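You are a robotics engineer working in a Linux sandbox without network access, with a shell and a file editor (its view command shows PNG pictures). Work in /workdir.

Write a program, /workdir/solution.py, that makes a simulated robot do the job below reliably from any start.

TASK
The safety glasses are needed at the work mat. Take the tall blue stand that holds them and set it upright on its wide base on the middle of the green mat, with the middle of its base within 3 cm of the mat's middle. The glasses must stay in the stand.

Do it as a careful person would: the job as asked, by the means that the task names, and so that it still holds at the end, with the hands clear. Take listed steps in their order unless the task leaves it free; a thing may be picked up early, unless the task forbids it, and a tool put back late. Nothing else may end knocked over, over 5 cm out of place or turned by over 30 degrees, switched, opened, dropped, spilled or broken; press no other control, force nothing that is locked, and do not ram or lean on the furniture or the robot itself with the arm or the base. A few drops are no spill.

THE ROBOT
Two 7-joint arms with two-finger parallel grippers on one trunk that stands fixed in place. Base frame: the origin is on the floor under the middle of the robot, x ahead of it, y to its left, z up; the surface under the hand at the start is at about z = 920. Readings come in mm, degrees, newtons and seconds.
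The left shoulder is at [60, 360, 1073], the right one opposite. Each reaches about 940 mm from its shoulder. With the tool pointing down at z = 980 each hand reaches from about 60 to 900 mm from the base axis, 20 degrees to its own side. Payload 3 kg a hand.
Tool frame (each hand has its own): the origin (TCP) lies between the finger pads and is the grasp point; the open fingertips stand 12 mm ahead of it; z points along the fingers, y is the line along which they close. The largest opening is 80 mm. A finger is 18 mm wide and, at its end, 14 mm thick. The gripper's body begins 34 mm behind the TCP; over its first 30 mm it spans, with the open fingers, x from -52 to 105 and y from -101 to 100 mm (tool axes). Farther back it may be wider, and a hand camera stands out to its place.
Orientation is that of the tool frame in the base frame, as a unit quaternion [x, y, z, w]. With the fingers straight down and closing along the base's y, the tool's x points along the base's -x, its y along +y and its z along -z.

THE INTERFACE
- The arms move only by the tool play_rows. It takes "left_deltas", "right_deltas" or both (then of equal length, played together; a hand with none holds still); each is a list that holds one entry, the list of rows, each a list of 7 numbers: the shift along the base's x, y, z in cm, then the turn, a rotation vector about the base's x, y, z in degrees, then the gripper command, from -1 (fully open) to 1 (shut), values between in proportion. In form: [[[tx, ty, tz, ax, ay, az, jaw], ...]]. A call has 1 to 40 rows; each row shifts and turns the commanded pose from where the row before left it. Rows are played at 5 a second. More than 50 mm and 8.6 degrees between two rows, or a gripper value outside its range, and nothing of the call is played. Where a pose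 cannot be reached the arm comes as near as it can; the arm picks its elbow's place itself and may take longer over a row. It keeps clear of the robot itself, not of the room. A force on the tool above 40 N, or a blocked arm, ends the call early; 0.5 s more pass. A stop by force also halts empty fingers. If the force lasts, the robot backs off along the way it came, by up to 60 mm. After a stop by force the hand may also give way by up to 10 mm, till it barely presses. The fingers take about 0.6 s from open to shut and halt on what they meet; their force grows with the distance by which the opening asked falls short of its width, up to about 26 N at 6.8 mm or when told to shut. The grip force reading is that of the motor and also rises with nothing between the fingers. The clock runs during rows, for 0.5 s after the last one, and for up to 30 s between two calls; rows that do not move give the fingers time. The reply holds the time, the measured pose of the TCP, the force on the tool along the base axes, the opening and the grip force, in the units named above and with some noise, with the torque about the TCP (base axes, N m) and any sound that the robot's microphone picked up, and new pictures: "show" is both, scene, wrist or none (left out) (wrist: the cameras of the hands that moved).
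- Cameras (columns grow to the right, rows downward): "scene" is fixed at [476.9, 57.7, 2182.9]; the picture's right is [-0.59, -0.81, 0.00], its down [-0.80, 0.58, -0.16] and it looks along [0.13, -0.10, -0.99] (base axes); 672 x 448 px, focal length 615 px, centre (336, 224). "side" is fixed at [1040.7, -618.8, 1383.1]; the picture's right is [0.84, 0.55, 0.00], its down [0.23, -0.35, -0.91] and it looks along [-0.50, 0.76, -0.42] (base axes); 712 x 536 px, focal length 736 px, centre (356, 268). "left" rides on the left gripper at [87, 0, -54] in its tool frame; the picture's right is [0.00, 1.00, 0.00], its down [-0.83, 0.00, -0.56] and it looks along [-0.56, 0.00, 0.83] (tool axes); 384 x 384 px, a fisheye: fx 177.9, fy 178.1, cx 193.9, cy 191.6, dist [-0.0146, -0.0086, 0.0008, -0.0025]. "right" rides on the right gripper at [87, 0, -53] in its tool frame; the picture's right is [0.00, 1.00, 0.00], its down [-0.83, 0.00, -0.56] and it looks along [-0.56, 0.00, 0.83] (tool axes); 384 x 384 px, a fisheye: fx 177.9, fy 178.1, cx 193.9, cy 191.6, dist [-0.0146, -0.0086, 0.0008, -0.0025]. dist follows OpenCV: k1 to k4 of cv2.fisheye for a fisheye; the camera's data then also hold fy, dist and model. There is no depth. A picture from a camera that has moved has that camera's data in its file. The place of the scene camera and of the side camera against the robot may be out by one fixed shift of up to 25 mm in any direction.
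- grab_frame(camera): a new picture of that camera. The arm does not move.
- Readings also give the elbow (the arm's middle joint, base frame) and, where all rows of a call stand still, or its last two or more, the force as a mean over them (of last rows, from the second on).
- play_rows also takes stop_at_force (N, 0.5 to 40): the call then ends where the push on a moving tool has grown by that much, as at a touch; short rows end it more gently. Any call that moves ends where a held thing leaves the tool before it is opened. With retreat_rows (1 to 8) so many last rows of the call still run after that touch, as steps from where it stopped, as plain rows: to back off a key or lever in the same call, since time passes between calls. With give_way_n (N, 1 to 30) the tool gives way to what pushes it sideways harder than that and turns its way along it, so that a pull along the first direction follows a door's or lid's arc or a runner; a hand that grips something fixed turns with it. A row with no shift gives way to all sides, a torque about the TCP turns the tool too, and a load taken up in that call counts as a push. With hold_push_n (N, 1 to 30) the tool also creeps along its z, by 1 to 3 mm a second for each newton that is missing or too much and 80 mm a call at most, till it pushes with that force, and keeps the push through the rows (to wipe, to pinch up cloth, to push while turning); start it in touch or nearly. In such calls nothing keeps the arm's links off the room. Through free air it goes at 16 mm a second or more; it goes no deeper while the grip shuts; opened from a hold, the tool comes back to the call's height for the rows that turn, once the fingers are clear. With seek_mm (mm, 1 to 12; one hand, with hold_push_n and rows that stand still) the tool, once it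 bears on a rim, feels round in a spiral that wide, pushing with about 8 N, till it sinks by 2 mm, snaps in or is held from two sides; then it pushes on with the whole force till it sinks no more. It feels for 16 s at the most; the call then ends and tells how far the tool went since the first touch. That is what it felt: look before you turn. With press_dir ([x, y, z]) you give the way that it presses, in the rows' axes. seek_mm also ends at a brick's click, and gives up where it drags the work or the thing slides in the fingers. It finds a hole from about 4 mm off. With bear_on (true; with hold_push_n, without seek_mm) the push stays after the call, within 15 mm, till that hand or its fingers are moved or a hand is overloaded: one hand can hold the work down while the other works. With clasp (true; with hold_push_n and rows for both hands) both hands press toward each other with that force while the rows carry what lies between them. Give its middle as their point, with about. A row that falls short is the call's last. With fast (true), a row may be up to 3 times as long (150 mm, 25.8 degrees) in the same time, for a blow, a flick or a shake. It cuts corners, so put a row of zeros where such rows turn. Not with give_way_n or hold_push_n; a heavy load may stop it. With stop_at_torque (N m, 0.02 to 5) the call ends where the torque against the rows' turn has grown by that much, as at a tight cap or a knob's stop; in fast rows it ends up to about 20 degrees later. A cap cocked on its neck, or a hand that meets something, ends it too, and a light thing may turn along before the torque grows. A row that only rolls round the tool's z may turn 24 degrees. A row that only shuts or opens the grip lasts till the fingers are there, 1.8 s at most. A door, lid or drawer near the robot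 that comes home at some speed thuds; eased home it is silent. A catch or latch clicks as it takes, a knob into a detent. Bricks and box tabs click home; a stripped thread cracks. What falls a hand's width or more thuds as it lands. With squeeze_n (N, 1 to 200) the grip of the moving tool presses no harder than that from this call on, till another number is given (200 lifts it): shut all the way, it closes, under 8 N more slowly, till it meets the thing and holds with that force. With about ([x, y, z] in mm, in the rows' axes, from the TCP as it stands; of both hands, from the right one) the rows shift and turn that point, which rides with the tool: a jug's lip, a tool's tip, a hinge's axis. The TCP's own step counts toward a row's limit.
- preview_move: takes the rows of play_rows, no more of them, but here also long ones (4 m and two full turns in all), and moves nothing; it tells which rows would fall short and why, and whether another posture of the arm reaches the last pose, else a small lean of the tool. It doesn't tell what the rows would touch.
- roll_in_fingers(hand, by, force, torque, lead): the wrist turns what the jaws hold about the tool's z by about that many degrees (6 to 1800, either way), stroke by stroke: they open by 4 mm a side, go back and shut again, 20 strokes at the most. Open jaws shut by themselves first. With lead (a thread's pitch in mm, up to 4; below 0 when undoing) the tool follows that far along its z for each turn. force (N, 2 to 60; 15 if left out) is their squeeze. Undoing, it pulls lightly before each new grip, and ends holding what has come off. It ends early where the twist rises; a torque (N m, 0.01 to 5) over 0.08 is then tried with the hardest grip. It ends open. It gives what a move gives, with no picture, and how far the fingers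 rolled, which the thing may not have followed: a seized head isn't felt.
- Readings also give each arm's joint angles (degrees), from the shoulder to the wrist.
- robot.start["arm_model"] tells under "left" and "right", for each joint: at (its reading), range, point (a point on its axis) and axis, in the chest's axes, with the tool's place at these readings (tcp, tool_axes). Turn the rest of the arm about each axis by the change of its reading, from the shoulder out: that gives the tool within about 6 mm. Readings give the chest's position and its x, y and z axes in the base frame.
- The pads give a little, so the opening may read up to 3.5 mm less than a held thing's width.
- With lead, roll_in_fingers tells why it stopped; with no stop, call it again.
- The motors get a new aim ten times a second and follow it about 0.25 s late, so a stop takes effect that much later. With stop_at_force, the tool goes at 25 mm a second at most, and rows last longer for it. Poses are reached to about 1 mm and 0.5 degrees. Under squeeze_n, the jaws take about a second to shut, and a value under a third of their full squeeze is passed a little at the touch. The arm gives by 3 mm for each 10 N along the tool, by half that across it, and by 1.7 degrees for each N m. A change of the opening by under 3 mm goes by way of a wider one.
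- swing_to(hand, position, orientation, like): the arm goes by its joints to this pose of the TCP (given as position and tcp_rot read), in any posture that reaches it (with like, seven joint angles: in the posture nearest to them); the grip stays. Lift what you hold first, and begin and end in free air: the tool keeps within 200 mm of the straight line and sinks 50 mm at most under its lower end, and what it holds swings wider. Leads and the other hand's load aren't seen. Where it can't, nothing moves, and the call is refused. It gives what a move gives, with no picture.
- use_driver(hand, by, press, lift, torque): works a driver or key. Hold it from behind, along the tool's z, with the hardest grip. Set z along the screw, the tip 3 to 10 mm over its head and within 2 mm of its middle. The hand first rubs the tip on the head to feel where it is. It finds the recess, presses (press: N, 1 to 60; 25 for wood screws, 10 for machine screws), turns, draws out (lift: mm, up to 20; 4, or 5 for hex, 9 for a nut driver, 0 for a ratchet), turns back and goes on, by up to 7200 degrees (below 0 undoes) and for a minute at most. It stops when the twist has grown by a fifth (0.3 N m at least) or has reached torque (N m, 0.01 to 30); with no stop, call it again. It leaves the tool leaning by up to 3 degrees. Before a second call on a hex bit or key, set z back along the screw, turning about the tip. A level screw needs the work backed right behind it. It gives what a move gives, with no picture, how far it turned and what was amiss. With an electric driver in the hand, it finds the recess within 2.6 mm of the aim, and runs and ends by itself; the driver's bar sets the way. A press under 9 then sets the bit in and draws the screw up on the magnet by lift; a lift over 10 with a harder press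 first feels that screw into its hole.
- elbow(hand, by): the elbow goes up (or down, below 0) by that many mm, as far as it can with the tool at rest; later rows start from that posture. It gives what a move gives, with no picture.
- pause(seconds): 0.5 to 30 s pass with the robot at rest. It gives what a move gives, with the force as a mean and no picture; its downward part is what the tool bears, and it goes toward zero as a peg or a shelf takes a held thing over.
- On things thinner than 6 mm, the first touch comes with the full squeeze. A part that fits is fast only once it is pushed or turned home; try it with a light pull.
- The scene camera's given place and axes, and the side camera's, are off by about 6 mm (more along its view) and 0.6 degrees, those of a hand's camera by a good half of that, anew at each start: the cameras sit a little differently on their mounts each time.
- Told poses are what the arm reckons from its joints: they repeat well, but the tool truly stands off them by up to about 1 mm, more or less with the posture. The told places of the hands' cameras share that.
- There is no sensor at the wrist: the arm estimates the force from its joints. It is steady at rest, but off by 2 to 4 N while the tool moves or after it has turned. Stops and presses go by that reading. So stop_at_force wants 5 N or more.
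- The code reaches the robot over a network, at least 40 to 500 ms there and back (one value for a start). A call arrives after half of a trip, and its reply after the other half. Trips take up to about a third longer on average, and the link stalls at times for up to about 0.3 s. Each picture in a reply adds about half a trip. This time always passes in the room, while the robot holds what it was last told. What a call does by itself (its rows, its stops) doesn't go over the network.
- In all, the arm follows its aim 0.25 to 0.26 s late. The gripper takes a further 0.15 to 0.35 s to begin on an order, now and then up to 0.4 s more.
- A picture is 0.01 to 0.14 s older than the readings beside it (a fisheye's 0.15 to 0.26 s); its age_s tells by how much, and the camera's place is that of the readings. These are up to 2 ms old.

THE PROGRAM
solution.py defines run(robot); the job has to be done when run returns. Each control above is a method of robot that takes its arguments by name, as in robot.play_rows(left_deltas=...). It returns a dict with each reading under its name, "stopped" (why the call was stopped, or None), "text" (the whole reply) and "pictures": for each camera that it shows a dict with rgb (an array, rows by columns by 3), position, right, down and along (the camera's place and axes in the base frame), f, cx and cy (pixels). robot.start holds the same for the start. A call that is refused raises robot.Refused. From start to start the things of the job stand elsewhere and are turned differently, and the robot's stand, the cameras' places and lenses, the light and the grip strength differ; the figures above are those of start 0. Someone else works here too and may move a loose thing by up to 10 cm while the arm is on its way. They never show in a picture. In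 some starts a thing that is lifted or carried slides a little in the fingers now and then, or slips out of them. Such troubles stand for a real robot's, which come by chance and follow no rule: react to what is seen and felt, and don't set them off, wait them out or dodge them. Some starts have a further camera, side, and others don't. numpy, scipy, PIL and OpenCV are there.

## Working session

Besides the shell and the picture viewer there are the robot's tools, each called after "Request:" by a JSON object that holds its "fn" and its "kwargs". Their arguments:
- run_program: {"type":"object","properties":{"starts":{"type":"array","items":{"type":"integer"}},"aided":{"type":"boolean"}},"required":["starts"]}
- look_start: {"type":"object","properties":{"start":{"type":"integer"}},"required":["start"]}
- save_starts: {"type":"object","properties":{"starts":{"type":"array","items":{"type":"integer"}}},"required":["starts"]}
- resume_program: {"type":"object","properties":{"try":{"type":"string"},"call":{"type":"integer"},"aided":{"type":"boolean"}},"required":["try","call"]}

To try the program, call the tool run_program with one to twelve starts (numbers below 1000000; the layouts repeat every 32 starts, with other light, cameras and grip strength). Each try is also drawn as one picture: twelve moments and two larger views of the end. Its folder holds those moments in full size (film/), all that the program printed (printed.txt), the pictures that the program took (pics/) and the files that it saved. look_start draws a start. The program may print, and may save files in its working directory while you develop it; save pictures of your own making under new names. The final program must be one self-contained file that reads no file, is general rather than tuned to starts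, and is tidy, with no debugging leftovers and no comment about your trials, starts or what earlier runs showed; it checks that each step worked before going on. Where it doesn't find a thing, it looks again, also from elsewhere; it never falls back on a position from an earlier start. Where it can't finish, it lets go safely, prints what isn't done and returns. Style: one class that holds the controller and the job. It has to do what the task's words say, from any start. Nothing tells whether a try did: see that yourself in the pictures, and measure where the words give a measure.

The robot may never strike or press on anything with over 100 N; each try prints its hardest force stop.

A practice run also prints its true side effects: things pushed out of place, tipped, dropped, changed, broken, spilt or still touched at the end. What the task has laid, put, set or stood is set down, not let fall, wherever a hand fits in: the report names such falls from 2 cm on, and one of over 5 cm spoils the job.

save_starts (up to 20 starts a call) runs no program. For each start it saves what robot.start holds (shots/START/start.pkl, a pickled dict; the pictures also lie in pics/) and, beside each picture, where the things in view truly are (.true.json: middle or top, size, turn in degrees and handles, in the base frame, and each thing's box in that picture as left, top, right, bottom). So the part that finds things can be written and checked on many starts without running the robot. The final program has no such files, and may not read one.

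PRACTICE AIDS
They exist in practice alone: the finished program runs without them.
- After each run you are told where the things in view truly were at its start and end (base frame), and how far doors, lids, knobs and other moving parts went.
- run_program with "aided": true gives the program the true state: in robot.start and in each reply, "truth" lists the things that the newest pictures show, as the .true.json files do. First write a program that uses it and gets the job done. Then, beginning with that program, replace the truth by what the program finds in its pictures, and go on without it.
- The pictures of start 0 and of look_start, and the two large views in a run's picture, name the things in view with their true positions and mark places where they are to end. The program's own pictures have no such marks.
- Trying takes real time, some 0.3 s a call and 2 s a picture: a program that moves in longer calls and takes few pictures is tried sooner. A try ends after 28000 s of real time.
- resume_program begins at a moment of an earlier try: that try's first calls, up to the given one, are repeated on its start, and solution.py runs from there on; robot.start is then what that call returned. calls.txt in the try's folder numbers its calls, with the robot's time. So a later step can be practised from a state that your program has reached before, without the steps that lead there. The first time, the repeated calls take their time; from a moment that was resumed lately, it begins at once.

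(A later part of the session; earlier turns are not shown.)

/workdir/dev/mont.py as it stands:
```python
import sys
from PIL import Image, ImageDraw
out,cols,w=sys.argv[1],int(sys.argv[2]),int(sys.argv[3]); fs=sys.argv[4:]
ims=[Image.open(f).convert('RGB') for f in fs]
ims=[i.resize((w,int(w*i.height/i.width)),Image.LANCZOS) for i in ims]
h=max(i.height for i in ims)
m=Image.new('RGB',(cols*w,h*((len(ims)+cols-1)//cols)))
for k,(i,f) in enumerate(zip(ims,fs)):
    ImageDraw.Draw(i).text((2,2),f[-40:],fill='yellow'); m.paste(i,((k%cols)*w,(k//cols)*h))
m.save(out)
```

View /workdir/pics/a.png

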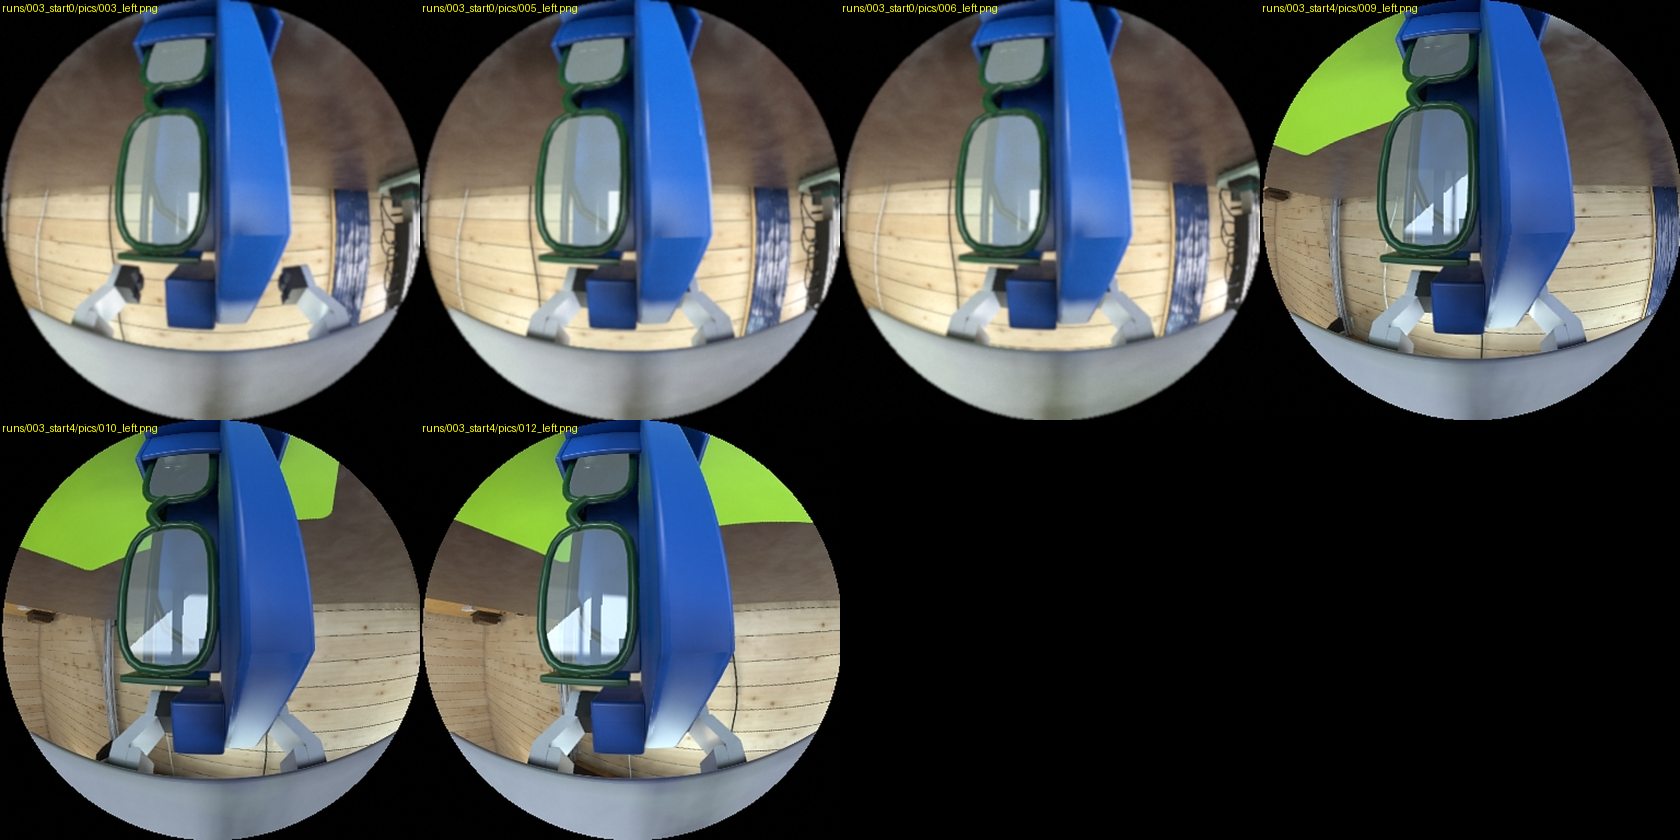

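View /workdir/runs/003_start0/film.png

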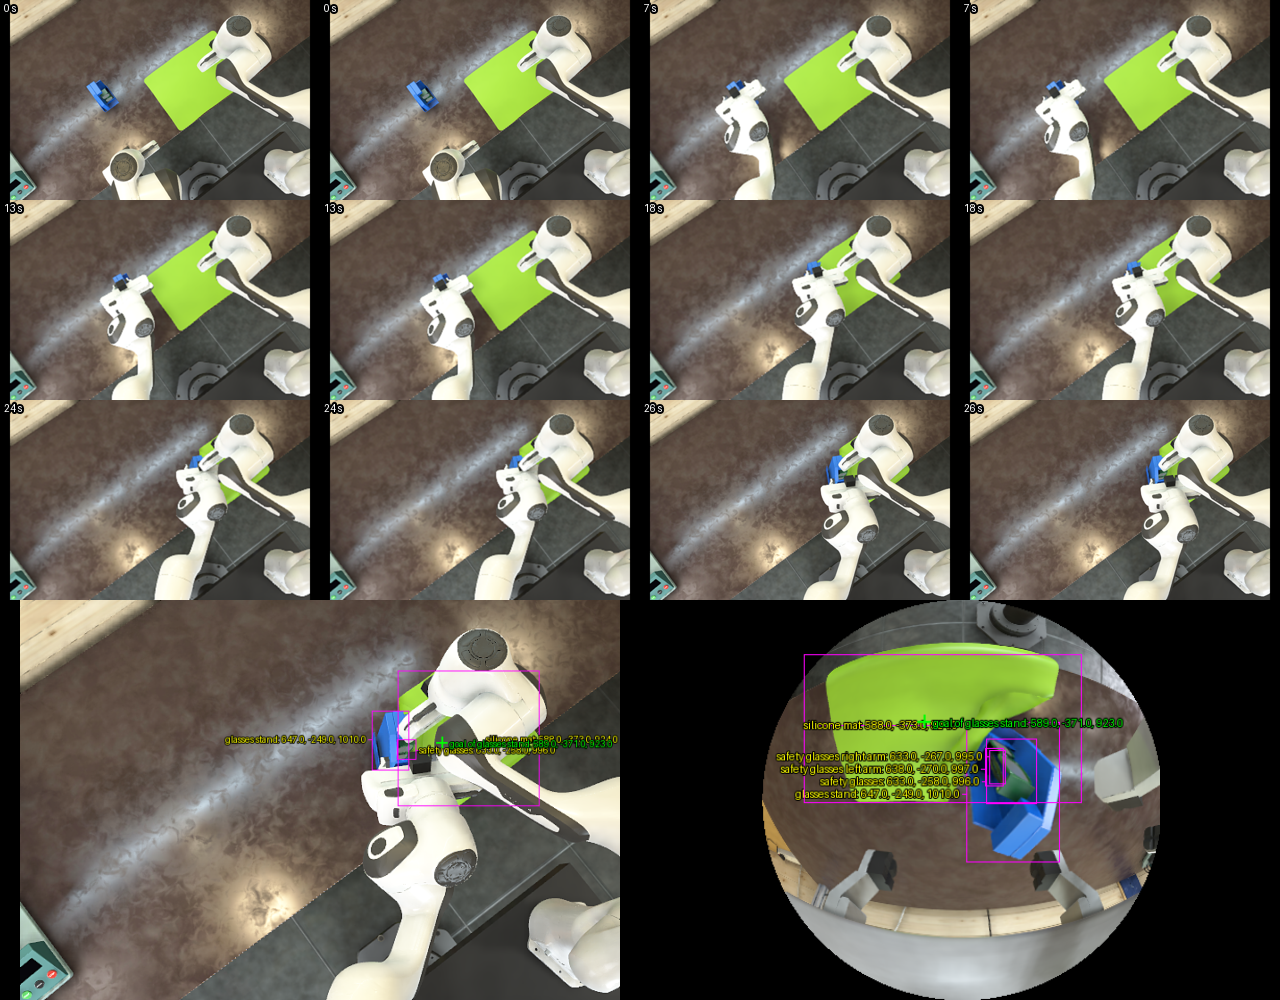

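```bash
cd /workdir; ls runs/003_start0/pics | tr '\n' ' '; python3 dev/mont.py pics/a.png 3 450 runs/003_start0/pics/00[6-9]_left.png
cat > dev/ik.py <<'E'
import pickle,numpy as np
from scipy.spatial.transform import Rotation as R
d=pickle.load(open('shots/0/start.pkl','rb'))
m=d['arm_model']['left']; P=np.array(m['point']);print(np.linalg.norm(P[3]-P[0]),np.linalg.norm(P[4]-P[3]))
sh=np.array([60,360,1073.])
down=R.from_quat([0,1,0,0])
def wr(c,yaw,tilt):
    r=R.from_euler('z',yaw,degrees=True); t=r*R.from_euler('y',-tilt,degrees=True)*down
    g=np.array([c[0],c[1],920])+r.apply([10,7,167])
    j7=g-t.apply([0,0,207]); z=t.apply([0,0,1]); v=sh-j7; v-=z*(v@z); w=j7+88*v/np.linalg.norm(v)
    return round(float(np.linalg.norm(w-sh)))
for c,yaw in (((945,248),0),((1000,248),0),((907,148),0),((809,148),0),((575,198),0),((686,-252),-45),((686,-252),-28),((686,-252),0),((636,-252),-28),((636,-252),0)):
    print(c,yaw,[wr(c,yaw,t) for t in (0,20,30,40,50,60,70,80)])
E
python3 dev/ik.py
```

```text
000_left.json 000_left.png 000_right.json 000_right.png 000_scene.json 000_scene.png 000_side.json 000_side.png 001_left.json 001_left.png 002_left.json 002_left.png 003_left.json 003_left.png 005_left.json 005_left.png 006_left.json 006_left.png 007_left.json 007_left.png 009_left.json 009_left.png 010_left.json 010_left.png 012_left.json 012_left.png 013_left.json 013_left.png 014_left.json 014_left.png 016_left.json 016_left.png 326.54537203886383 392.68242894226887
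(945, 248) 0 [843, 769, 737, 711, 691, 680, 676, 681]
(1000, 248) 0 [895, 822, 791, 765, 746, 734, 731, 736]
(907, 148) 0 [823, 751, 720, 694, 674, 661, 656, 658]
(809, 148) 0 [732, 660, 628, 601, 581, 567, 562, 562]
(575, 198) 0 [510, 436, 401, 371, 347, 331, 323, 323]
(686, -252) -45 [828, 754, 721, 695, 675, 664, 661, 667]
(686, -252) -28 [825, 754, 723, 697, 677, 664, 659, 659]
(686, -252) 0 [820, 766, 742, 720, 703, 689, 680, 674]
(636, -252) -28 [791, 720, 689, 663, 643, 630, 624, 623]
(636, -252) 0 [786, 734, 710, 689, 672, 659, 649, 643]
```

View /workdir/pics/a.png

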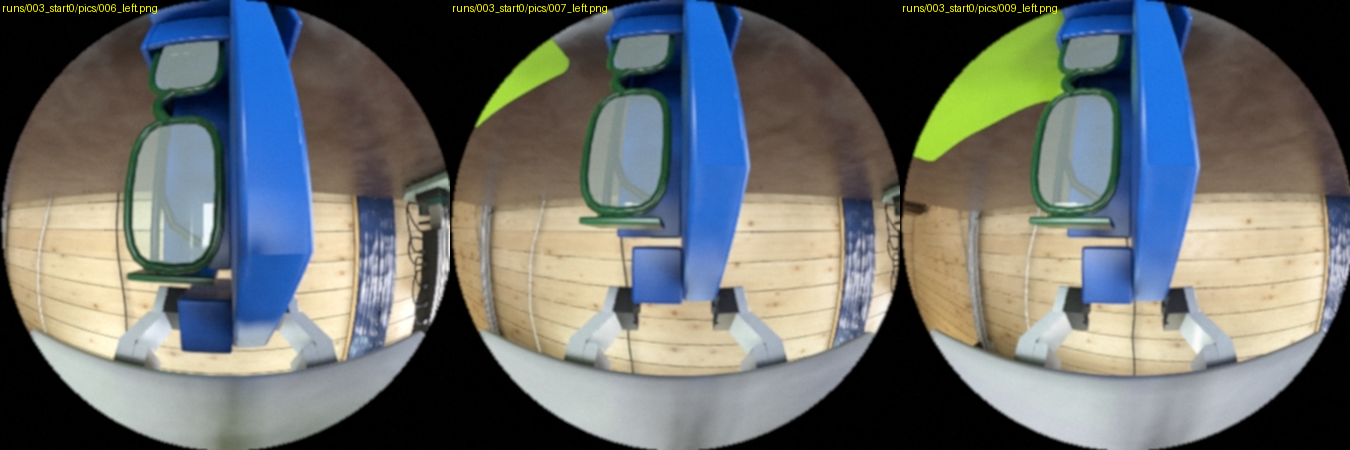

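```bash
cd /workdir; cat > solution.py <<'E'
import numpy as np, pickle
from scipy.spatial.transform import Rotation as R

def run(robot):
    cur=robot.start
    log=[('start',cur)]
    def thing(n): return ([t for t in cur['truth'] if t['name']==n] or [None])[0]
    down=R.from_quat([0,1,0,0])
    mat=thing('silicone mat'); st=thing('glasses stand'); last=None
    def go(tag,q,t,jaw=-1,step=3,show='wrist',h='left',**kw):
        nonlocal cur,mat,st,last
        p=np.array(cur[h+'_position']); r=R.from_quat(cur[h+'_tcp_rot'])
        d=np.array(list((q-p)/10)+list((t*r.inv()).as_rotvec(degrees=True))+[jaw])
        n=min(38,max(1,int(np.ceil(max(np.linalg.norm(d[:3])/step,np.linalg.norm(d[3:6])/6)))))
        d[:6]/=n
        cur=robot.play_rows(**{h+'_deltas':[[d.tolist()]*n+[[0]*6+[jaw]]*(3 if tag in('shut','open') else 1)]},show=show,**kw)
        log.append((tag,cur))
        st=thing('glasses stand') or st; mat=thing('silicone mat') or mat
        rel=np.array(st['centre'])
        if jaw>0: rel=R.from_euler('z',-90-st['yaw'],degrees=True).apply(rel-cur['left_position'])
        sig=np.r_[rel,st['tilt'],mat['centre']]
        if last is None or np.abs(sig-last).max()>2.5 or cur['stopped']:
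            print(len(log),tag,cur['t'],(cur['stopped'] or '')[:70],cur['left_force'],cur['left_width'],cur['left_grasp_force'],st['centre'],st['yaw'],st['tilt'],rel.round(),mat['centre'])
            last=sig
    def foot():
        c=np.array(st['centre']); c[2]=920
        return c,R.from_euler('z',st['yaw']+90,degrees=True)
    m=np.array(mat['centre'])
    go('park',m+[-120,-280,350],R.from_euler('x',30,degrees=True)*down,h='right')
    lean=R.from_euler('y',-50,degrees=True)*down
    G=np.array([10,7.3,166])
    for back in (170,120,60,0):
        c,ry=foot(); rg=ry*lean; g=c+ry.apply(G)
        go('app',g-rg.apply([0,0,back]),rg)
    go('shut',g,rg,1)
    go('lift',g+[0,0,16],rg,1,step=.7)
    m=np.array(mat['centre'])
    N=12
    for k in range(1,N+1):
        rz=R.from_euler('z',-28*k/N,degrees=True)*ry
        q=c+(m-c)*k/N+rz.apply(G)+[0,0,16]
        go('carry',q,rz*lean,1,step=1.2)
        if st['centre'][2]<1014: break
    go('down',q-[0,0,25],rz*lean,1,step=.2,stop_at_force=6)
    q=np.array(cur['left_position'])
    go('open',q,rz*lean,-1)
    go('back',q-(rz*lean).apply([0,0,120]),rz*lean,-1,show='both')
    log.append(('right',robot.grab_frame(camera='right')))
    pickle.dump(log,open('log.pkl','wb'))
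E
```

```text
(no output)
```

Request:
{"fn": "run_program", "kwargs": {"starts": [1,2,3,5,6,7,9,11,12,14], "aided": true}}

```text
start 1: the program ran to its end; ended at 42 s after 23 calls; force stops 0; side effects: none; picture: runs/004_start1/film.png
truly, at the start (base frame, mm): glasses stand middle [773.0, 233.0, 1010.0], turned -90.0 degrees; silicone mat middle [636.0, -252.0, 921.0], its own corners [[485.0, -37.0, 921.0], [485.0, -462.0, 921.0], [784.0, -466.0, 921.0], [783.0, -41.0, 921.0]], 100% lying open; safety glasses middle [767.0, 221.0, 996.0], turned -90.0 degrees; safety glasses right arm middle [771.0, 212.0, 995.0], turned to 0.0 degrees (shut 0.0, open 90.0); safety glasses left arm middle [777.0, 212.0, 997.0], turned to 0.0 degrees (shut 0.0, open 90.0)
truly, at the end (base frame, mm): glasses stand middle [636.0, -252.0, 1012.0], turned -118.0 degrees; silicone mat middle [636.0, -252.0, 921.0], its own corners [[485.0, -37.0, 921.0], [485.0, -462.0, 921.0], [784.0, -466.0, 921.0], [783.0, -41.0, 921.0]], 100% lying open; safety glasses middle [626.0, -260.0, 998.0], turned -118.0 degrees; safety glasses right arm middle [625.0, -270.0, 997.0], turned to 0.0 degrees (shut 0.0, open 90.0); safety glasses left arm middle [630.0, -273.0, 998.0], turned to 0.0 degrees (shut 0.0, open 90.0)
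truly, parts that move: safety glasses right arm turns from 0 (shut) to 90 (open) degrees: 0 at the start, 0 to 0 on the way, 0 at the end; safety glasses left arm turns from 0 (shut) to 90 (open) degrees: 0 at the start, 0 to 0 on the way, 0 at the end
2 park 3.5  [-0.8, 1.0, -1.2] 79.9 0.1 [773.0, 233.0, 1010.0] -90.0 0 [ 773.  233. 1010.] [636.0, -252.0, 921.0]
7 shut 12.7  [-1.4, 0.6, -1.4] 37.8 27.8 [773.0, 233.0, 1010.0] -90.0 0 [-10.  -7. -76.] [636.0, -252.0, 921.0]
21 down 38.2 stopped in row 11 (left hand): the force on the tool changed by as muc [-0.6, -1.2, -2.0] 37.8 27.8 [635.0, -252.0, 1012.0] -118.0 0 [-10.  -8. -76.] [636.0, -252.0, 921.0]
22 open 39.8  [0.0, -0.6, -1.3] 79.9 0.0 [636.0, -252.0, 1012.0] -118.0 0 [ 636. -252. 1012.] [636.0, -252.0, 921.0]

start 2: the program ran to its end; ended at 50 s after 23 calls; force stops 0; side effects: none; picture: runs/004_start2/film.png
truly, at the start (base frame, mm): glasses stand middle [759.0, 198.0, 1010.0], turned -90.0 degrees; silicone mat middle [586.0, -202.0, 921.0], its own corners [[435.0, 13.0, 921.0], [435.0, -412.0, 921.0], [734.0, -416.0, 921.0], [733.0, 9.0, 921.0]], 100% lying open; safety glasses middle [753.0, 186.0, 996.0], turned -90.0 degrees; safety glasses right arm middle [757.0, 177.0, 995.0], turned to 0.0 degrees (shut 0.0, open 90.0); safety glasses left arm middle [763.0, 177.0, 997.0], turned to 0.0 degrees (shut 0.0, open 90.0); filament printer stop button middle [637.0, 684.0, 975.0], slid to -0.0 (shut 0.0, open 2.0); filament printer purge button middle [635.0, 717.0, 975.0], slid to -0.0 (shut 0.0, open 2.0)
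truly, at the end (base frame, mm): glasses stand middle [586.0, -201.0, 1012.0], turned -118.0 degrees; silicone mat middle [586.0, -202.0, 921.0], its own corners [[435.0, 13.0, 921.0], [435.0, -412.0, 921.0], [734.0, -416.0, 921.0], [733.0, 9.0, 921.0]], 100% lying open; safety glasses middle [575.0, -209.0, 998.0], turned -118.0 degrees; safety glasses right arm middle [575.0, -219.0, 997.0], turned to 0.0 degrees (shut 0.0, open 90.0); safety glasses left arm middle [580.0, -221.0, 998.0], turned to 0.0 degrees (shut 0.0, open 90.0)
truly, parts that move: safety glasses right arm turns from 0 (shut) to 90 (open) degrees: 0 at the start, 0 to 0 on the way, 0 at the end; safety glasses left arm turns from 0 (shut) to 90 (open) degrees: 0 at the start, 0 to 0 on the way, 0 at the end; filament printer stop button slides from 0 (shut) to 2 (open) mm: -0 at the start, -0 to -0 on the way, -0 at the end; filament printer purge button slides from 0 (shut) to 2 (open) mm: -0 at the start, -0 to -0 on the way, -0 at the end
2 park 3.0  [-0.3, -1.0, 0.0] 80.2 0.1 [759.0, 198.0, 1010.0] -90.0 0 [ 759.  198. 1010.] [586.0, -202.0, 921.0]
7 shut 13.6  [0.0, 1.0, 1.6] 38.0 37.7 [758.0, 198.0, 1010.0] -90.0 0 [-11.  -7. -77.] [586.0, -202.0, 921.0]
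21 down 44.7 stopped in row 11 (left hand): the force on the tool changed by as muc [-0.3, -0.7, -0.5] 38.0 38.0 [586.0, -201.0, 1012.0] -118.0 0 [-11.  -6. -77.] [586.0, -202.0, 921.0]
22 open 46.6  [-0.8, -0.2, 2.3] 79.4 0.0 [586.0, -201.0, 1012.0] -118.0 0 [ 586. -201. 1012.] [586.0, -202.0, 921.0]

start 3: the program ran to its end; ended at 40 s after 23 calls; force stops 0; side effects: none; picture: runs/004_start3/film.png
truly, at the start (base frame, mm): glasses stand middle [773.0, 295.0, 1010.0], turned -90.0 degrees; silicone mat middle [636.0, -252.0, 921.0], its own corners [[485.0, -37.0, 921.0], [485.0, -462.0, 921.0], [784.0, -466.0, 921.0], [783.0, -41.0, 921.0]], 100% lying open; safety glasses middle [767.0, 283.0, 996.0], turned -90.0 degrees; safety glasses right arm middle [771.0, 274.0, 995.0], turned to 0.0 degrees (shut 0.0, open 90.0); safety glasses left arm middle [777.0, 274.0, 997.0], turned to 0.0 degrees (shut 0.0, open 90.0)
truly, at the end (base frame, mm): glasses stand middle [635.0, -250.0, 1012.0], turned -118.0 degrees; silicone mat middle [636.0, -252.0, 921.0], its own corners [[485.0, -37.0, 921.0], [485.0, -462.0, 921.0], [784.0, -466.0, 921.0], [783.0, -41.0, 921.0]], 100% lying open; safety glasses middle [625.0, -258.0, 998.0], turned -118.0 degrees; safety glasses right arm middle [624.0, -268.0, 997.0], turned to 0.0 degrees (shut 0.0, open 90.0); safety glasses left arm middle [630.0, -271.0, 998.0], turned to 0.0 degrees (shut 0.0, open 90.0)
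truly, parts that move: safety glasses right arm turns from 0 (shut) to 90 (open) degrees: 0 at the start, 0 to 0 on the way, 0 at the end; safety glasses left arm turns from 0 (shut) to 90 (open) degrees: 0 at the start, 0 to 0 on the way, 0 at the end; filament printer stop button slides from 0 (shut) to 2 (open) mm: -0 at the start, -0 to -0 on the way, -0 at the end; filament printer purge button slides from 0 (shut) to 2 (open) mm: -0 at the start, -0 to -0 on the way, -0 at the end; filament printer print button slides from 0 (shut) to 2 (open) mm: -0 at the start, -0 to -0 on the way, -0 at the end
2 park 2.8  [0.2, -0.2, 0.3] 80.0 0.1 [773.0, 295.0, 1010.0] -90.0 0 [ 773.  295. 1010.] [636.0, -252.0, 921.0]
7 shut 11.2  [0.0, -2.7, 1.3] 38.0 38.0 [772.0, 294.0, 1010.0] -90.0 0 [-11.  -8. -76.] [636.0, -252.0, 921.0]
21 down 36.0 stopped in row 11 (left hand): the force on the tool changed by as muc [0.2, 1.1, -0.3] 38.0 38.0 [635.0, -251.0, 1012.0] -118.0 0 [-11.  -7. -76.] [636.0, -252.0, 921.0]
22 open 38.0  [-0.5, 0.5, -0.4] 79.5 0.1 [635.0, -250.0, 1012.0] -118.0 0 [ 635. -250. 1012.] [636.0, -252.0, 921.0]

start 5: the program ran to its end; ended at 40 s after 23 calls; force stops 0; side effects: none; picture: runs/004_start5/film.png
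truly, at the start (base frame, mm): glasses stand middle [723.0, 93.0, 1010.0], turned -90.0 degrees; silicone mat middle [586.0, -202.0, 921.0], its own corners [[435.0, 13.0, 921.0], [435.0, -412.0, 921.0], [734.0, -416.0, 921.0], [733.0, 9.0, 921.0]], 100% lying open; safety glasses middle [717.0, 81.0, 996.0], turned -90.0 degrees; safety glasses right arm middle [721.0, 72.0, 995.0], turned to 0.0 degrees (shut 0.0, open 90.0); safety glasses left arm middle [727.0, 72.0, 997.0], turned to 0.0 degrees (shut 0.0, open 90.0)
truly, at the end (base frame, mm): glasses stand middle [586.0, -202.0, 1012.0], turned -118.0 degrees; silicone mat middle [586.0, -202.0, 921.0], its own corners [[435.0, 13.0, 921.0], [435.0, -412.0, 921.0], [734.0, -416.0, 921.0], [733.0, 9.0, 921.0]], 100% lying open; safety glasses middle [576.0, -210.0, 998.0], turned -118.0 degrees; safety glasses right arm middle [575.0, -220.0, 997.0], turned to 0.0 degrees (shut 0.0, open 90.0); safety glasses left arm middle [580.0, -223.0, 998.0], turned to 0.0 degrees (shut 0.0, open 90.0)
truly, parts that move: safety glasses right arm turns from 0 (shut) to 90 (open) degrees: 0 at the start, 0 to 0 on the way, 0 at the end; safety glasses left arm turns from 0 (shut) to 90 (open) degrees: 0 at the start, 0 to 0 on the way, 0 at the end
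2 park 2.9  [1.0, 0.4, 0.6] 80.0 0.0 [723.0, 93.0, 1010.0] -90.0 0 [ 723.   93. 1010.] [586.0, -202.0, 921.0]
7 shut 11.6  [0.1, -1.3, -1.4] 38.0 34.0 [723.0, 93.0, 1010.0] -90.0 0 [-10.  -7. -76.] [586.0, -202.0, 921.0]
21 down 35.8 stopped in row 10 (left hand): the force on the tool changed by as muc [-0.5, 2.0, -0.9] 38.0 33.6 [586.0, -201.0, 1012.0] -118.0 0 [-10.  -6. -76.] [586.0, -202.0, 921.0]
22 open 37.4  [-1.0, 2.2, -0.1] 79.6 0.1 [586.0, -202.0, 1012.0] -118.0 0 [ 586. -202. 1012.] [586.0, -202.0, 921.0]

start 6: the program ran to its end; ended at 39 s after 23 calls; force stops 0; side effects: none; picture: runs/004_start6/film.png
truly, at the start (base frame, mm): glasses stand middle [654.0, 148.0, 1010.0], turned -90.0 degrees; silicone mat middle [636.0, -252.0, 921.0], its own corners [[485.0, -37.0, 921.0], [485.0, -462.0, 921.0], [784.0, -466.0, 921.0], [783.0, -41.0, 921.0]], 100% lying open; safety glasses middle [648.0, 136.0, 996.0], turned -90.0 degrees; safety glasses right arm middle [652.0, 127.0, 995.0], turned to 0.0 degrees (shut 0.0, open 90.0); safety glasses left arm middle [658.0, 127.0, 997.0], turned to 0.0 degrees (shut 0.0, open 90.0)
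truly, at the end (base frame, mm): glasses stand middle [636.0, -253.0, 1012.0], turned -118.0 degrees; silicone mat middle [636.0, -252.0, 921.0], its own corners [[485.0, -37.0, 921.0], [485.0, -462.0, 921.0], [784.0, -466.0, 921.0], [783.0, -41.0, 921.0]], 100% lying open; safety glasses middle [625.0, -260.0, 998.0], turned -118.0 degrees; safety glasses right arm middle [625.0, -270.0, 997.0], turned to 0.0 degrees (shut 0.0, open 90.0); safety glasses left arm middle [630.0, -273.0, 998.0], turned to 0.0 degrees (shut 0.0, open 90.0)
truly, parts that move: safety glasses right arm turns from 0 (shut) to 90 (open) degrees: 0 at the start, 0 to 0 on the way, 0 at the end; safety glasses left arm turns from 0 (shut) to 90 (open) degrees: 0 at the start, 0 to 0 on the way, 0 at the end
2 park 3.0  [-0.8, 0.2, 0.9] 80.0 0.1 [654.0, 148.0, 1010.0] -90.0 0 [ 654.  148. 1010.] [636.0, -252.0, 921.0]
7 shut 12.0  [-2.9, 2.2, -1.0] 37.8 37.8 [654.0, 148.0, 1010.0] -90.0 0 [-10.  -7. -76.] [636.0, -252.0, 921.0]
21 down 35.3 stopped in row 12 (left hand): the force on the tool changed by as muc [0.5, 1.0, -1.2] 37.8 38.0 [636.0, -252.0, 1012.0] -118.0 0 [-10.  -7. -76.] [636.0, -252.0, 921.0]
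22 open 36.9  [0.2, -0.7, 0.2] 80.0 0.1 [636.0, -253.0, 1012.0] -118.0 0 [ 636. -253. 1012.] [636.0, -252.0, 921.0]

start 7: the program ran to its end; ended at 36 s after 23 calls; force stops 0; side effects: none; picture: runs/004_start7/film.png
truly, at the start (base frame, mm): glasses stand middle [773.0, 133.0, 1010.0], turned -90.0 degrees; silicone mat middle [636.0, -202.0, 921.0], its own corners [[485.0, 13.0, 921.0], [485.0, -412.0, 921.0], [784.0, -416.0, 921.0], [783.0, 9.0, 921.0]], 100% lying open; safety glasses middle [767.0, 121.0, 996.0], turned -90.0 degrees; safety glasses right arm middle [771.0, 112.0, 995.0], turned to 0.0 degrees (shut 0.0, open 90.0); safety glasses left arm middle [777.0, 112.0, 997.0], turned to 0.0 degrees (shut 0.0, open 90.0)
truly, at the end (base frame, mm): glasses stand middle [635.0, -203.0, 1012.0], turned -118.0 degrees; silicone mat middle [636.0, -202.0, 921.0], its own corners [[485.0, 13.0, 921.0], [485.0, -412.0, 921.0], [784.0, -416.0, 921.0], [783.0, 9.0, 921.0]], 100% lying open; safety glasses middle [624.0, -211.0, 998.0], turned -118.0 degrees; safety glasses right arm middle [624.0, -220.0, 997.0], turned to 0.0 degrees (shut 0.0, open 90.0); safety glasses left arm middle [629.0, -223.0, 998.0], turned to 0.0 degrees (shut 0.0, open 90.0)
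truly, parts that move: safety glasses right arm turns from 0 (shut) to 90 (open) degrees: 0 at the start, 0 to 0 on the way, 0 at the end; safety glasses left arm turns from 0 (shut) to 90 (open) degrees: 0 at the start, 0 to 0 on the way, 0 at the end
2 park 2.4  [-0.8, 0.2, -0.1] 79.9 0.1 [773.0, 133.0, 1010.0] -90.0 0 [ 773.  133. 1010.] [636.0, -202.0, 921.0]
7 shut 10.6  [-0.3, 1.0, 0.3] 38.2 22.1 [772.0, 133.0, 1010.0] -90.0 0 [-11.  -7. -76.] [636.0, -202.0, 921.0]
21 down 32.8 stopped in row 11 (left hand): the force on the tool changed by as muc [-1.0, -0.9, -2.1] 37.8 21.7 [635.0, -201.0, 1012.0] -118.0 1 [-11.  -7. -76.] [636.0, -202.0, 921.0]
22 open 34.3  [-0.1, -0.9, 0.0] 79.9 0.0 [635.0, -203.0, 1012.0] -118.0 0 [ 635. -203. 1012.] [636.0, -202.0, 921.0]

start 9: the program ran to its end; ended at 50 s after 23 calls; force stops 0; side effects: none; picture: runs/004_start9/film.png
truly, at the start (base frame, mm): glasses stand middle [773.0, 334.0, 1010.0], turned -90.0 degrees; silicone mat middle [636.0, -252.0, 921.0], its own corners [[485.0, -37.0, 921.0], [485.0, -462.0, 921.0], [784.0, -466.0, 921.0], [783.0, -41.0, 921.0]], 100% lying open; safety glasses middle [767.0, 322.0, 996.0], turned -90.0 degrees; safety glasses right arm middle [771.0, 313.0, 995.0], turned to 0.0 degrees (shut 0.0, open 90.0); safety glasses left arm middle [777.0, 313.0, 997.0], turned to 0.0 degrees (shut 0.0, open 90.0)
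truly, at the end (base frame, mm): glasses stand middle [636.0, -251.0, 1012.0], turned -118.0 degrees; silicone mat middle [636.0, -252.0, 921.0], its own corners [[485.0, -37.0, 921.0], [485.0, -462.0, 921.0], [784.0, -466.0, 921.0], [783.0, -41.0, 921.0]], 100% lying open; safety glasses middle [625.0, -259.0, 998.0], turned -118.0 degrees; safety glasses right arm middle [624.0, -269.0, 997.0], turned to 0.0 degrees (shut 0.0, open 90.0); safety glasses left arm middle [630.0, -272.0, 998.0], turned to 0.0 degrees (shut 0.0, open 90.0)
truly, parts that move: safety glasses right arm turns from 0 (shut) to 90 (open) degrees: 0 at the start, 0 to 0 on the way, 0 at the end; safety glasses left arm turns from 0 (shut) to 90 (open) degrees: 0 at the start, 0 to 0 on the way, 0 at the end; filament printer stop button slides from 0 (shut) to 2 (open) mm: -0 at the start, -0 to -0 on the way, -0 at the end; filament printer purge button slides from 0 (shut) to 2 (open) mm: -0 at the start, -0 to -0 on the way, -0 at the end; filament printer print button slides from 0 (shut) to 2 (open) mm: -0 at the start, -0 to -0 on the way, -0 at the end; filament printer power button slides from 0 (shut) to 2 (open) mm: -0 at the start, -0 to -0 on the way, -0 at the end
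2 park 2.9  [1.6, 0.1, -0.1] 80.1 0.1 [773.0, 334.0, 1010.0] -90.0 0 [ 773.  334. 1010.] [636.0, -252.0, 921.0]
7 shut 13.4  [1.1, 2.0, 3.0] 37.8 24.3 [773.0, 333.0, 1010.0] -90.0 0 [-10.  -8. -76.] [636.0, -252.0, 921.0]
21 down 45.1 stopped in row 11 (left hand): the force on the tool changed by as muc [1.3, 0.3, -1.6] 37.8 24.0 [636.0, -252.0, 1012.0] -118.0 0 [-10.  -8. -76.] [636.0, -252.0, 921.0]
22 open 46.9  [1.1, 0.7, 0.3] 80.1 0.1 [636.0, -251.0, 1012.0] -118.0 0 [ 636. -251. 1012.] [636.0, -252.0, 921.0]

start 11: the program ran to its end; ended at 38 s after 23 calls; force stops 0; side effects: none; picture: runs/004_start11/film.png
truly, at the start (base frame, mm): glasses stand middle [922.0, 198.0, 1010.0], turned -90.0 degrees; silicone mat middle [686.0, -202.0, 921.0], its own corners [[535.0, 13.0, 921.0], [535.0, -412.0, 921.0], [834.0, -416.0, 921.0], [833.0, 9.0, 921.0]], 100% lying open; safety glasses middle [916.0, 186.0, 996.0], turned -90.0 degrees; safety glasses right arm middle [920.0, 177.0, 995.0], turned to 0.0 degrees (shut 0.0, open 90.0); safety glasses left arm middle [926.0, 177.0, 997.0], turned to 0.0 degrees (shut 0.0, open 90.0)
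truly, at the end (base frame, mm): glasses stand middle [686.0, -201.0, 1012.0], turned -118.0 degrees; silicone mat middle [686.0, -202.0, 921.0], its own corners [[535.0, 13.0, 921.0], [535.0, -412.0, 921.0], [834.0, -416.0, 921.0], [833.0, 9.0, 921.0]], 100% lying open; safety glasses middle [675.0, -210.0, 998.0], turned -118.0 degrees; safety glasses right arm middle [675.0, -219.0, 997.0], turned to 0.0 degrees (shut 0.0, open 90.0); safety glasses left arm middle [680.0, -222.0, 998.0], turned to 0.0 degrees (shut 0.0, open 90.0)
truly, parts that move: safety glasses right arm turns from 0 (shut) to 90 (open) degrees: 0 at the start, 0 to 0 on the way, 0 at the end; safety glasses left arm turns from 0 (shut) to 90 (open) degrees: 0 at the start, 0 to 0 on the way, 0 at the end
2 park 3.0  [0.4, -0.2, -0.4] 80.0 0.0 [922.0, 198.0, 1010.0] -90.0 0 [ 922.  198. 1010.] [686.0, -202.0, 921.0]
7 shut 10.9  [1.8, -0.2, -0.1] 38.0 26.9 [922.0, 198.0, 1010.0] -90.0 0 [-11.  -7. -77.] [686.0, -202.0, 921.0]
21 down 34.4 stopped in row 11 (left hand): the force on the tool changed by as muc [0.2, -2.1, -0.2] 38.0 26.9 [685.0, -202.0, 1012.0] -118.0 0 [-11.  -7. -76.] [686.0, -202.0, 921.0]
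22 open 36.3  [0.5, -2.9, 1.3] 80.0 0.0 [686.0, -201.0, 1012.0] -118.0 0 [ 686. -201. 1012.] [686.0, -202.0, 921.0]

start 12: the program ran to its end; ended at 43 s after 23 calls; force stops 0; side effects: none; picture: runs/004_start12/film.png
truly, at the start (base frame, mm): glasses stand middle [575.0, 198.0, 1010.0], turned -90.0 degrees; silicone mat middle [636.0, -202.0, 921.0], its own corners [[485.0, 13.0, 921.0], [485.0, -412.0, 921.0], [784.0, -416.0, 921.0], [783.0, 9.0, 921.0]], 100% lying open; safety glasses middle [569.0, 186.0, 996.0], turned -90.0 degrees; safety glasses left arm middle [579.0, 177.0, 997.0], turned to 0.0 degrees (shut 0.0, open 90.0); safety glasses right arm middle [573.0, 177.0, 995.0], turned to 0.0 degrees (shut 0.0, open 90.0)
truly, at the end (base frame, mm): glasses stand middle [636.0, -204.0, 1012.0], turned -118.0 degrees; silicone mat middle [636.0, -202.0, 921.0], its own corners [[485.0, 13.0, 921.0], [485.0, -412.0, 921.0], [784.0, -416.0, 921.0], [783.0, 9.0, 921.0]], 100% lying open; safety glasses middle [625.0, -212.0, 998.0], turned -118.0 degrees; safety glasses right arm middle [625.0, -221.0, 997.0], turned to 0.0 degrees (shut 0.0, open 90.0); safety glasses left arm middle [630.0, -224.0, 998.0], turned to 0.0 degrees (shut 0.0, open 90.0)
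truly, parts that move: safety glasses left arm turns from 0 (shut) to 90 (open) degrees: 0 at the start, 0 to 0 on the way, 0 at the end; safety glasses right arm turns from 0 (shut) to 90 (open) degrees: 0 at the start, 0 to 0 on the way, 0 at the end
2 park 2.9  [-1.1, -0.6, 1.4] 80.0 0.0 [575.0, 198.0, 1010.0] -90.0 0 [ 575.  198. 1010.] [636.0, -202.0, 921.0]
7 shut 12.5  [-1.5, -2.3, 0.2] 37.8 34.0 [575.0, 198.0, 1010.0] -90.0 0 [-10.  -8. -77.] [636.0, -202.0, 921.0]
21 down 38.8 stopped in row 11 (left hand): the force on the tool changed by as muc [4.4, -1.8, -1.0] 37.8 34.0 [636.0, -203.0, 1012.0] -118.0 0 [-10.  -8. -76.] [636.0, -202.0, 921.0]
22 open 40.7  [0.4, -1.8, -1.6] 80.0 0.1 [636.0, -204.0, 1012.0] -118.0 0 [ 636. -204. 1012.] [636.0, -202.0, 921.0]

start 14: the program ran to its end; ended at 42 s after 23 calls; force stops 0; side effects: none; picture: runs/004_start14/film.png
truly, at the start (base frame, mm): glasses stand middle [907.0, 148.0, 1010.0], turned -90.0 degrees; silicone mat middle [636.0, -252.0, 921.0], its own corners [[485.0, -37.0, 921.0], [485.0, -462.0, 921.0], [784.0, -466.0, 921.0], [783.0, -41.0, 921.0]], 100% lying open; safety glasses middle [901.0, 136.0, 996.0], turned -90.0 degrees; safety glasses right arm middle [905.0, 127.0, 995.0], turned to 0.0 degrees (shut 0.0, open 90.0); safety glasses left arm middle [911.0, 127.0, 997.0], turned to 0.0 degrees (shut 0.0, open 90.0)
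truly, at the end (base frame, mm): glasses stand middle [637.0, -252.0, 1012.0], turned -118.0 degrees; silicone mat middle [636.0, -252.0, 921.0], its own corners [[485.0, -37.0, 921.0], [485.0, -462.0, 921.0], [784.0, -466.0, 921.0], [783.0, -41.0, 921.0]], 100% lying open; safety glasses middle [626.0, -260.0, 998.0], turned -118.0 degrees; safety glasses right arm middle [626.0, -269.0, 997.0], turned to 0.0 degrees (shut 0.0, open 90.0); safety glasses left arm middle [631.0, -272.0, 998.0], turned to 0.0 degrees (shut 0.0, open 90.0)
truly, parts that move: safety glasses right arm turns from 0 (shut) to 90 (open) degrees: 0 at the start, 0 to 0 on the way, 0 at the end; safety glasses left arm turns from 0 (shut) to 90 (open) degrees: 0 at the start, 0 to 0 on the way, 0 at the end
2 park 2.6  [0.7, 1.2, -1.5] 80.1 0.1 [907.0, 148.0, 1010.0] -90.0 0 [ 907.  148. 1010.] [636.0, -252.0, 921.0]
7 shut 11.5  [-2.4, 0.7, 0.1] 38.0 26.9 [907.0, 147.0, 1010.0] -90.0 0 [-10.  -7. -77.] [636.0, -252.0, 921.0]
21 down 37.8 stopped in row 11 (left hand): the force on the tool changed by as muc [1.6, -0.2, -2.9] 38.0 27.2 [636.0, -252.0, 1012.0] -118.0 0 [-11.  -7. -77.] [636.0, -252.0, 921.0]
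22 open 39.9  [0.4, -0.7, 0.2] 79.8 0.0 [637.0, -252.0, 1012.0] -118.0 0 [ 637. -252. 1012.] [636.0, -252.0, 921.0]
```

```bash
cd /workdir; cat > dev/col.py <<'E'
import pickle,numpy as np,cv2
rows=[]
sel=[(5,0,'scene'),(5,1,'right'),(5,2,'left'),(9,0,'left'),(9,4,'left'),(9,12,'left'),(3,-1,'right'),(11,16,'left'),(2,-2,'left'),(12,0,'left')]
t=[]
for s,i,c in sel:
    L=pickle.load(open(f'runs/004_start{s}/log.pkl','rb'))
    rgb=L[i][1]['pictures'][c]['rgb'][:384,:384]
    f=cv2.GaussianBlur(rgb.astype(np.float32),(0,0),.7); r,g,b=f[...,0],f[...,1],f[...,2]
    v=(b-r)/(b+r+20)
    hm=cv2.applyColorMap(np.clip(v/.7*255,0,255).astype(np.uint8),cv2.COLORMAP_JET)
    t.append(np.vstack([rgb[...,::-1],hm]))
cv2.imwrite('pics/a.png',np.vstack([np.hstack(t[:5]),np.hstack(t[5:])]))
print(L[-1][1].keys())
E
python3 dev/col.py
```

```text
dict_keys(['stopped', 'text', 'taken', 'truth', 'pictures'])
```

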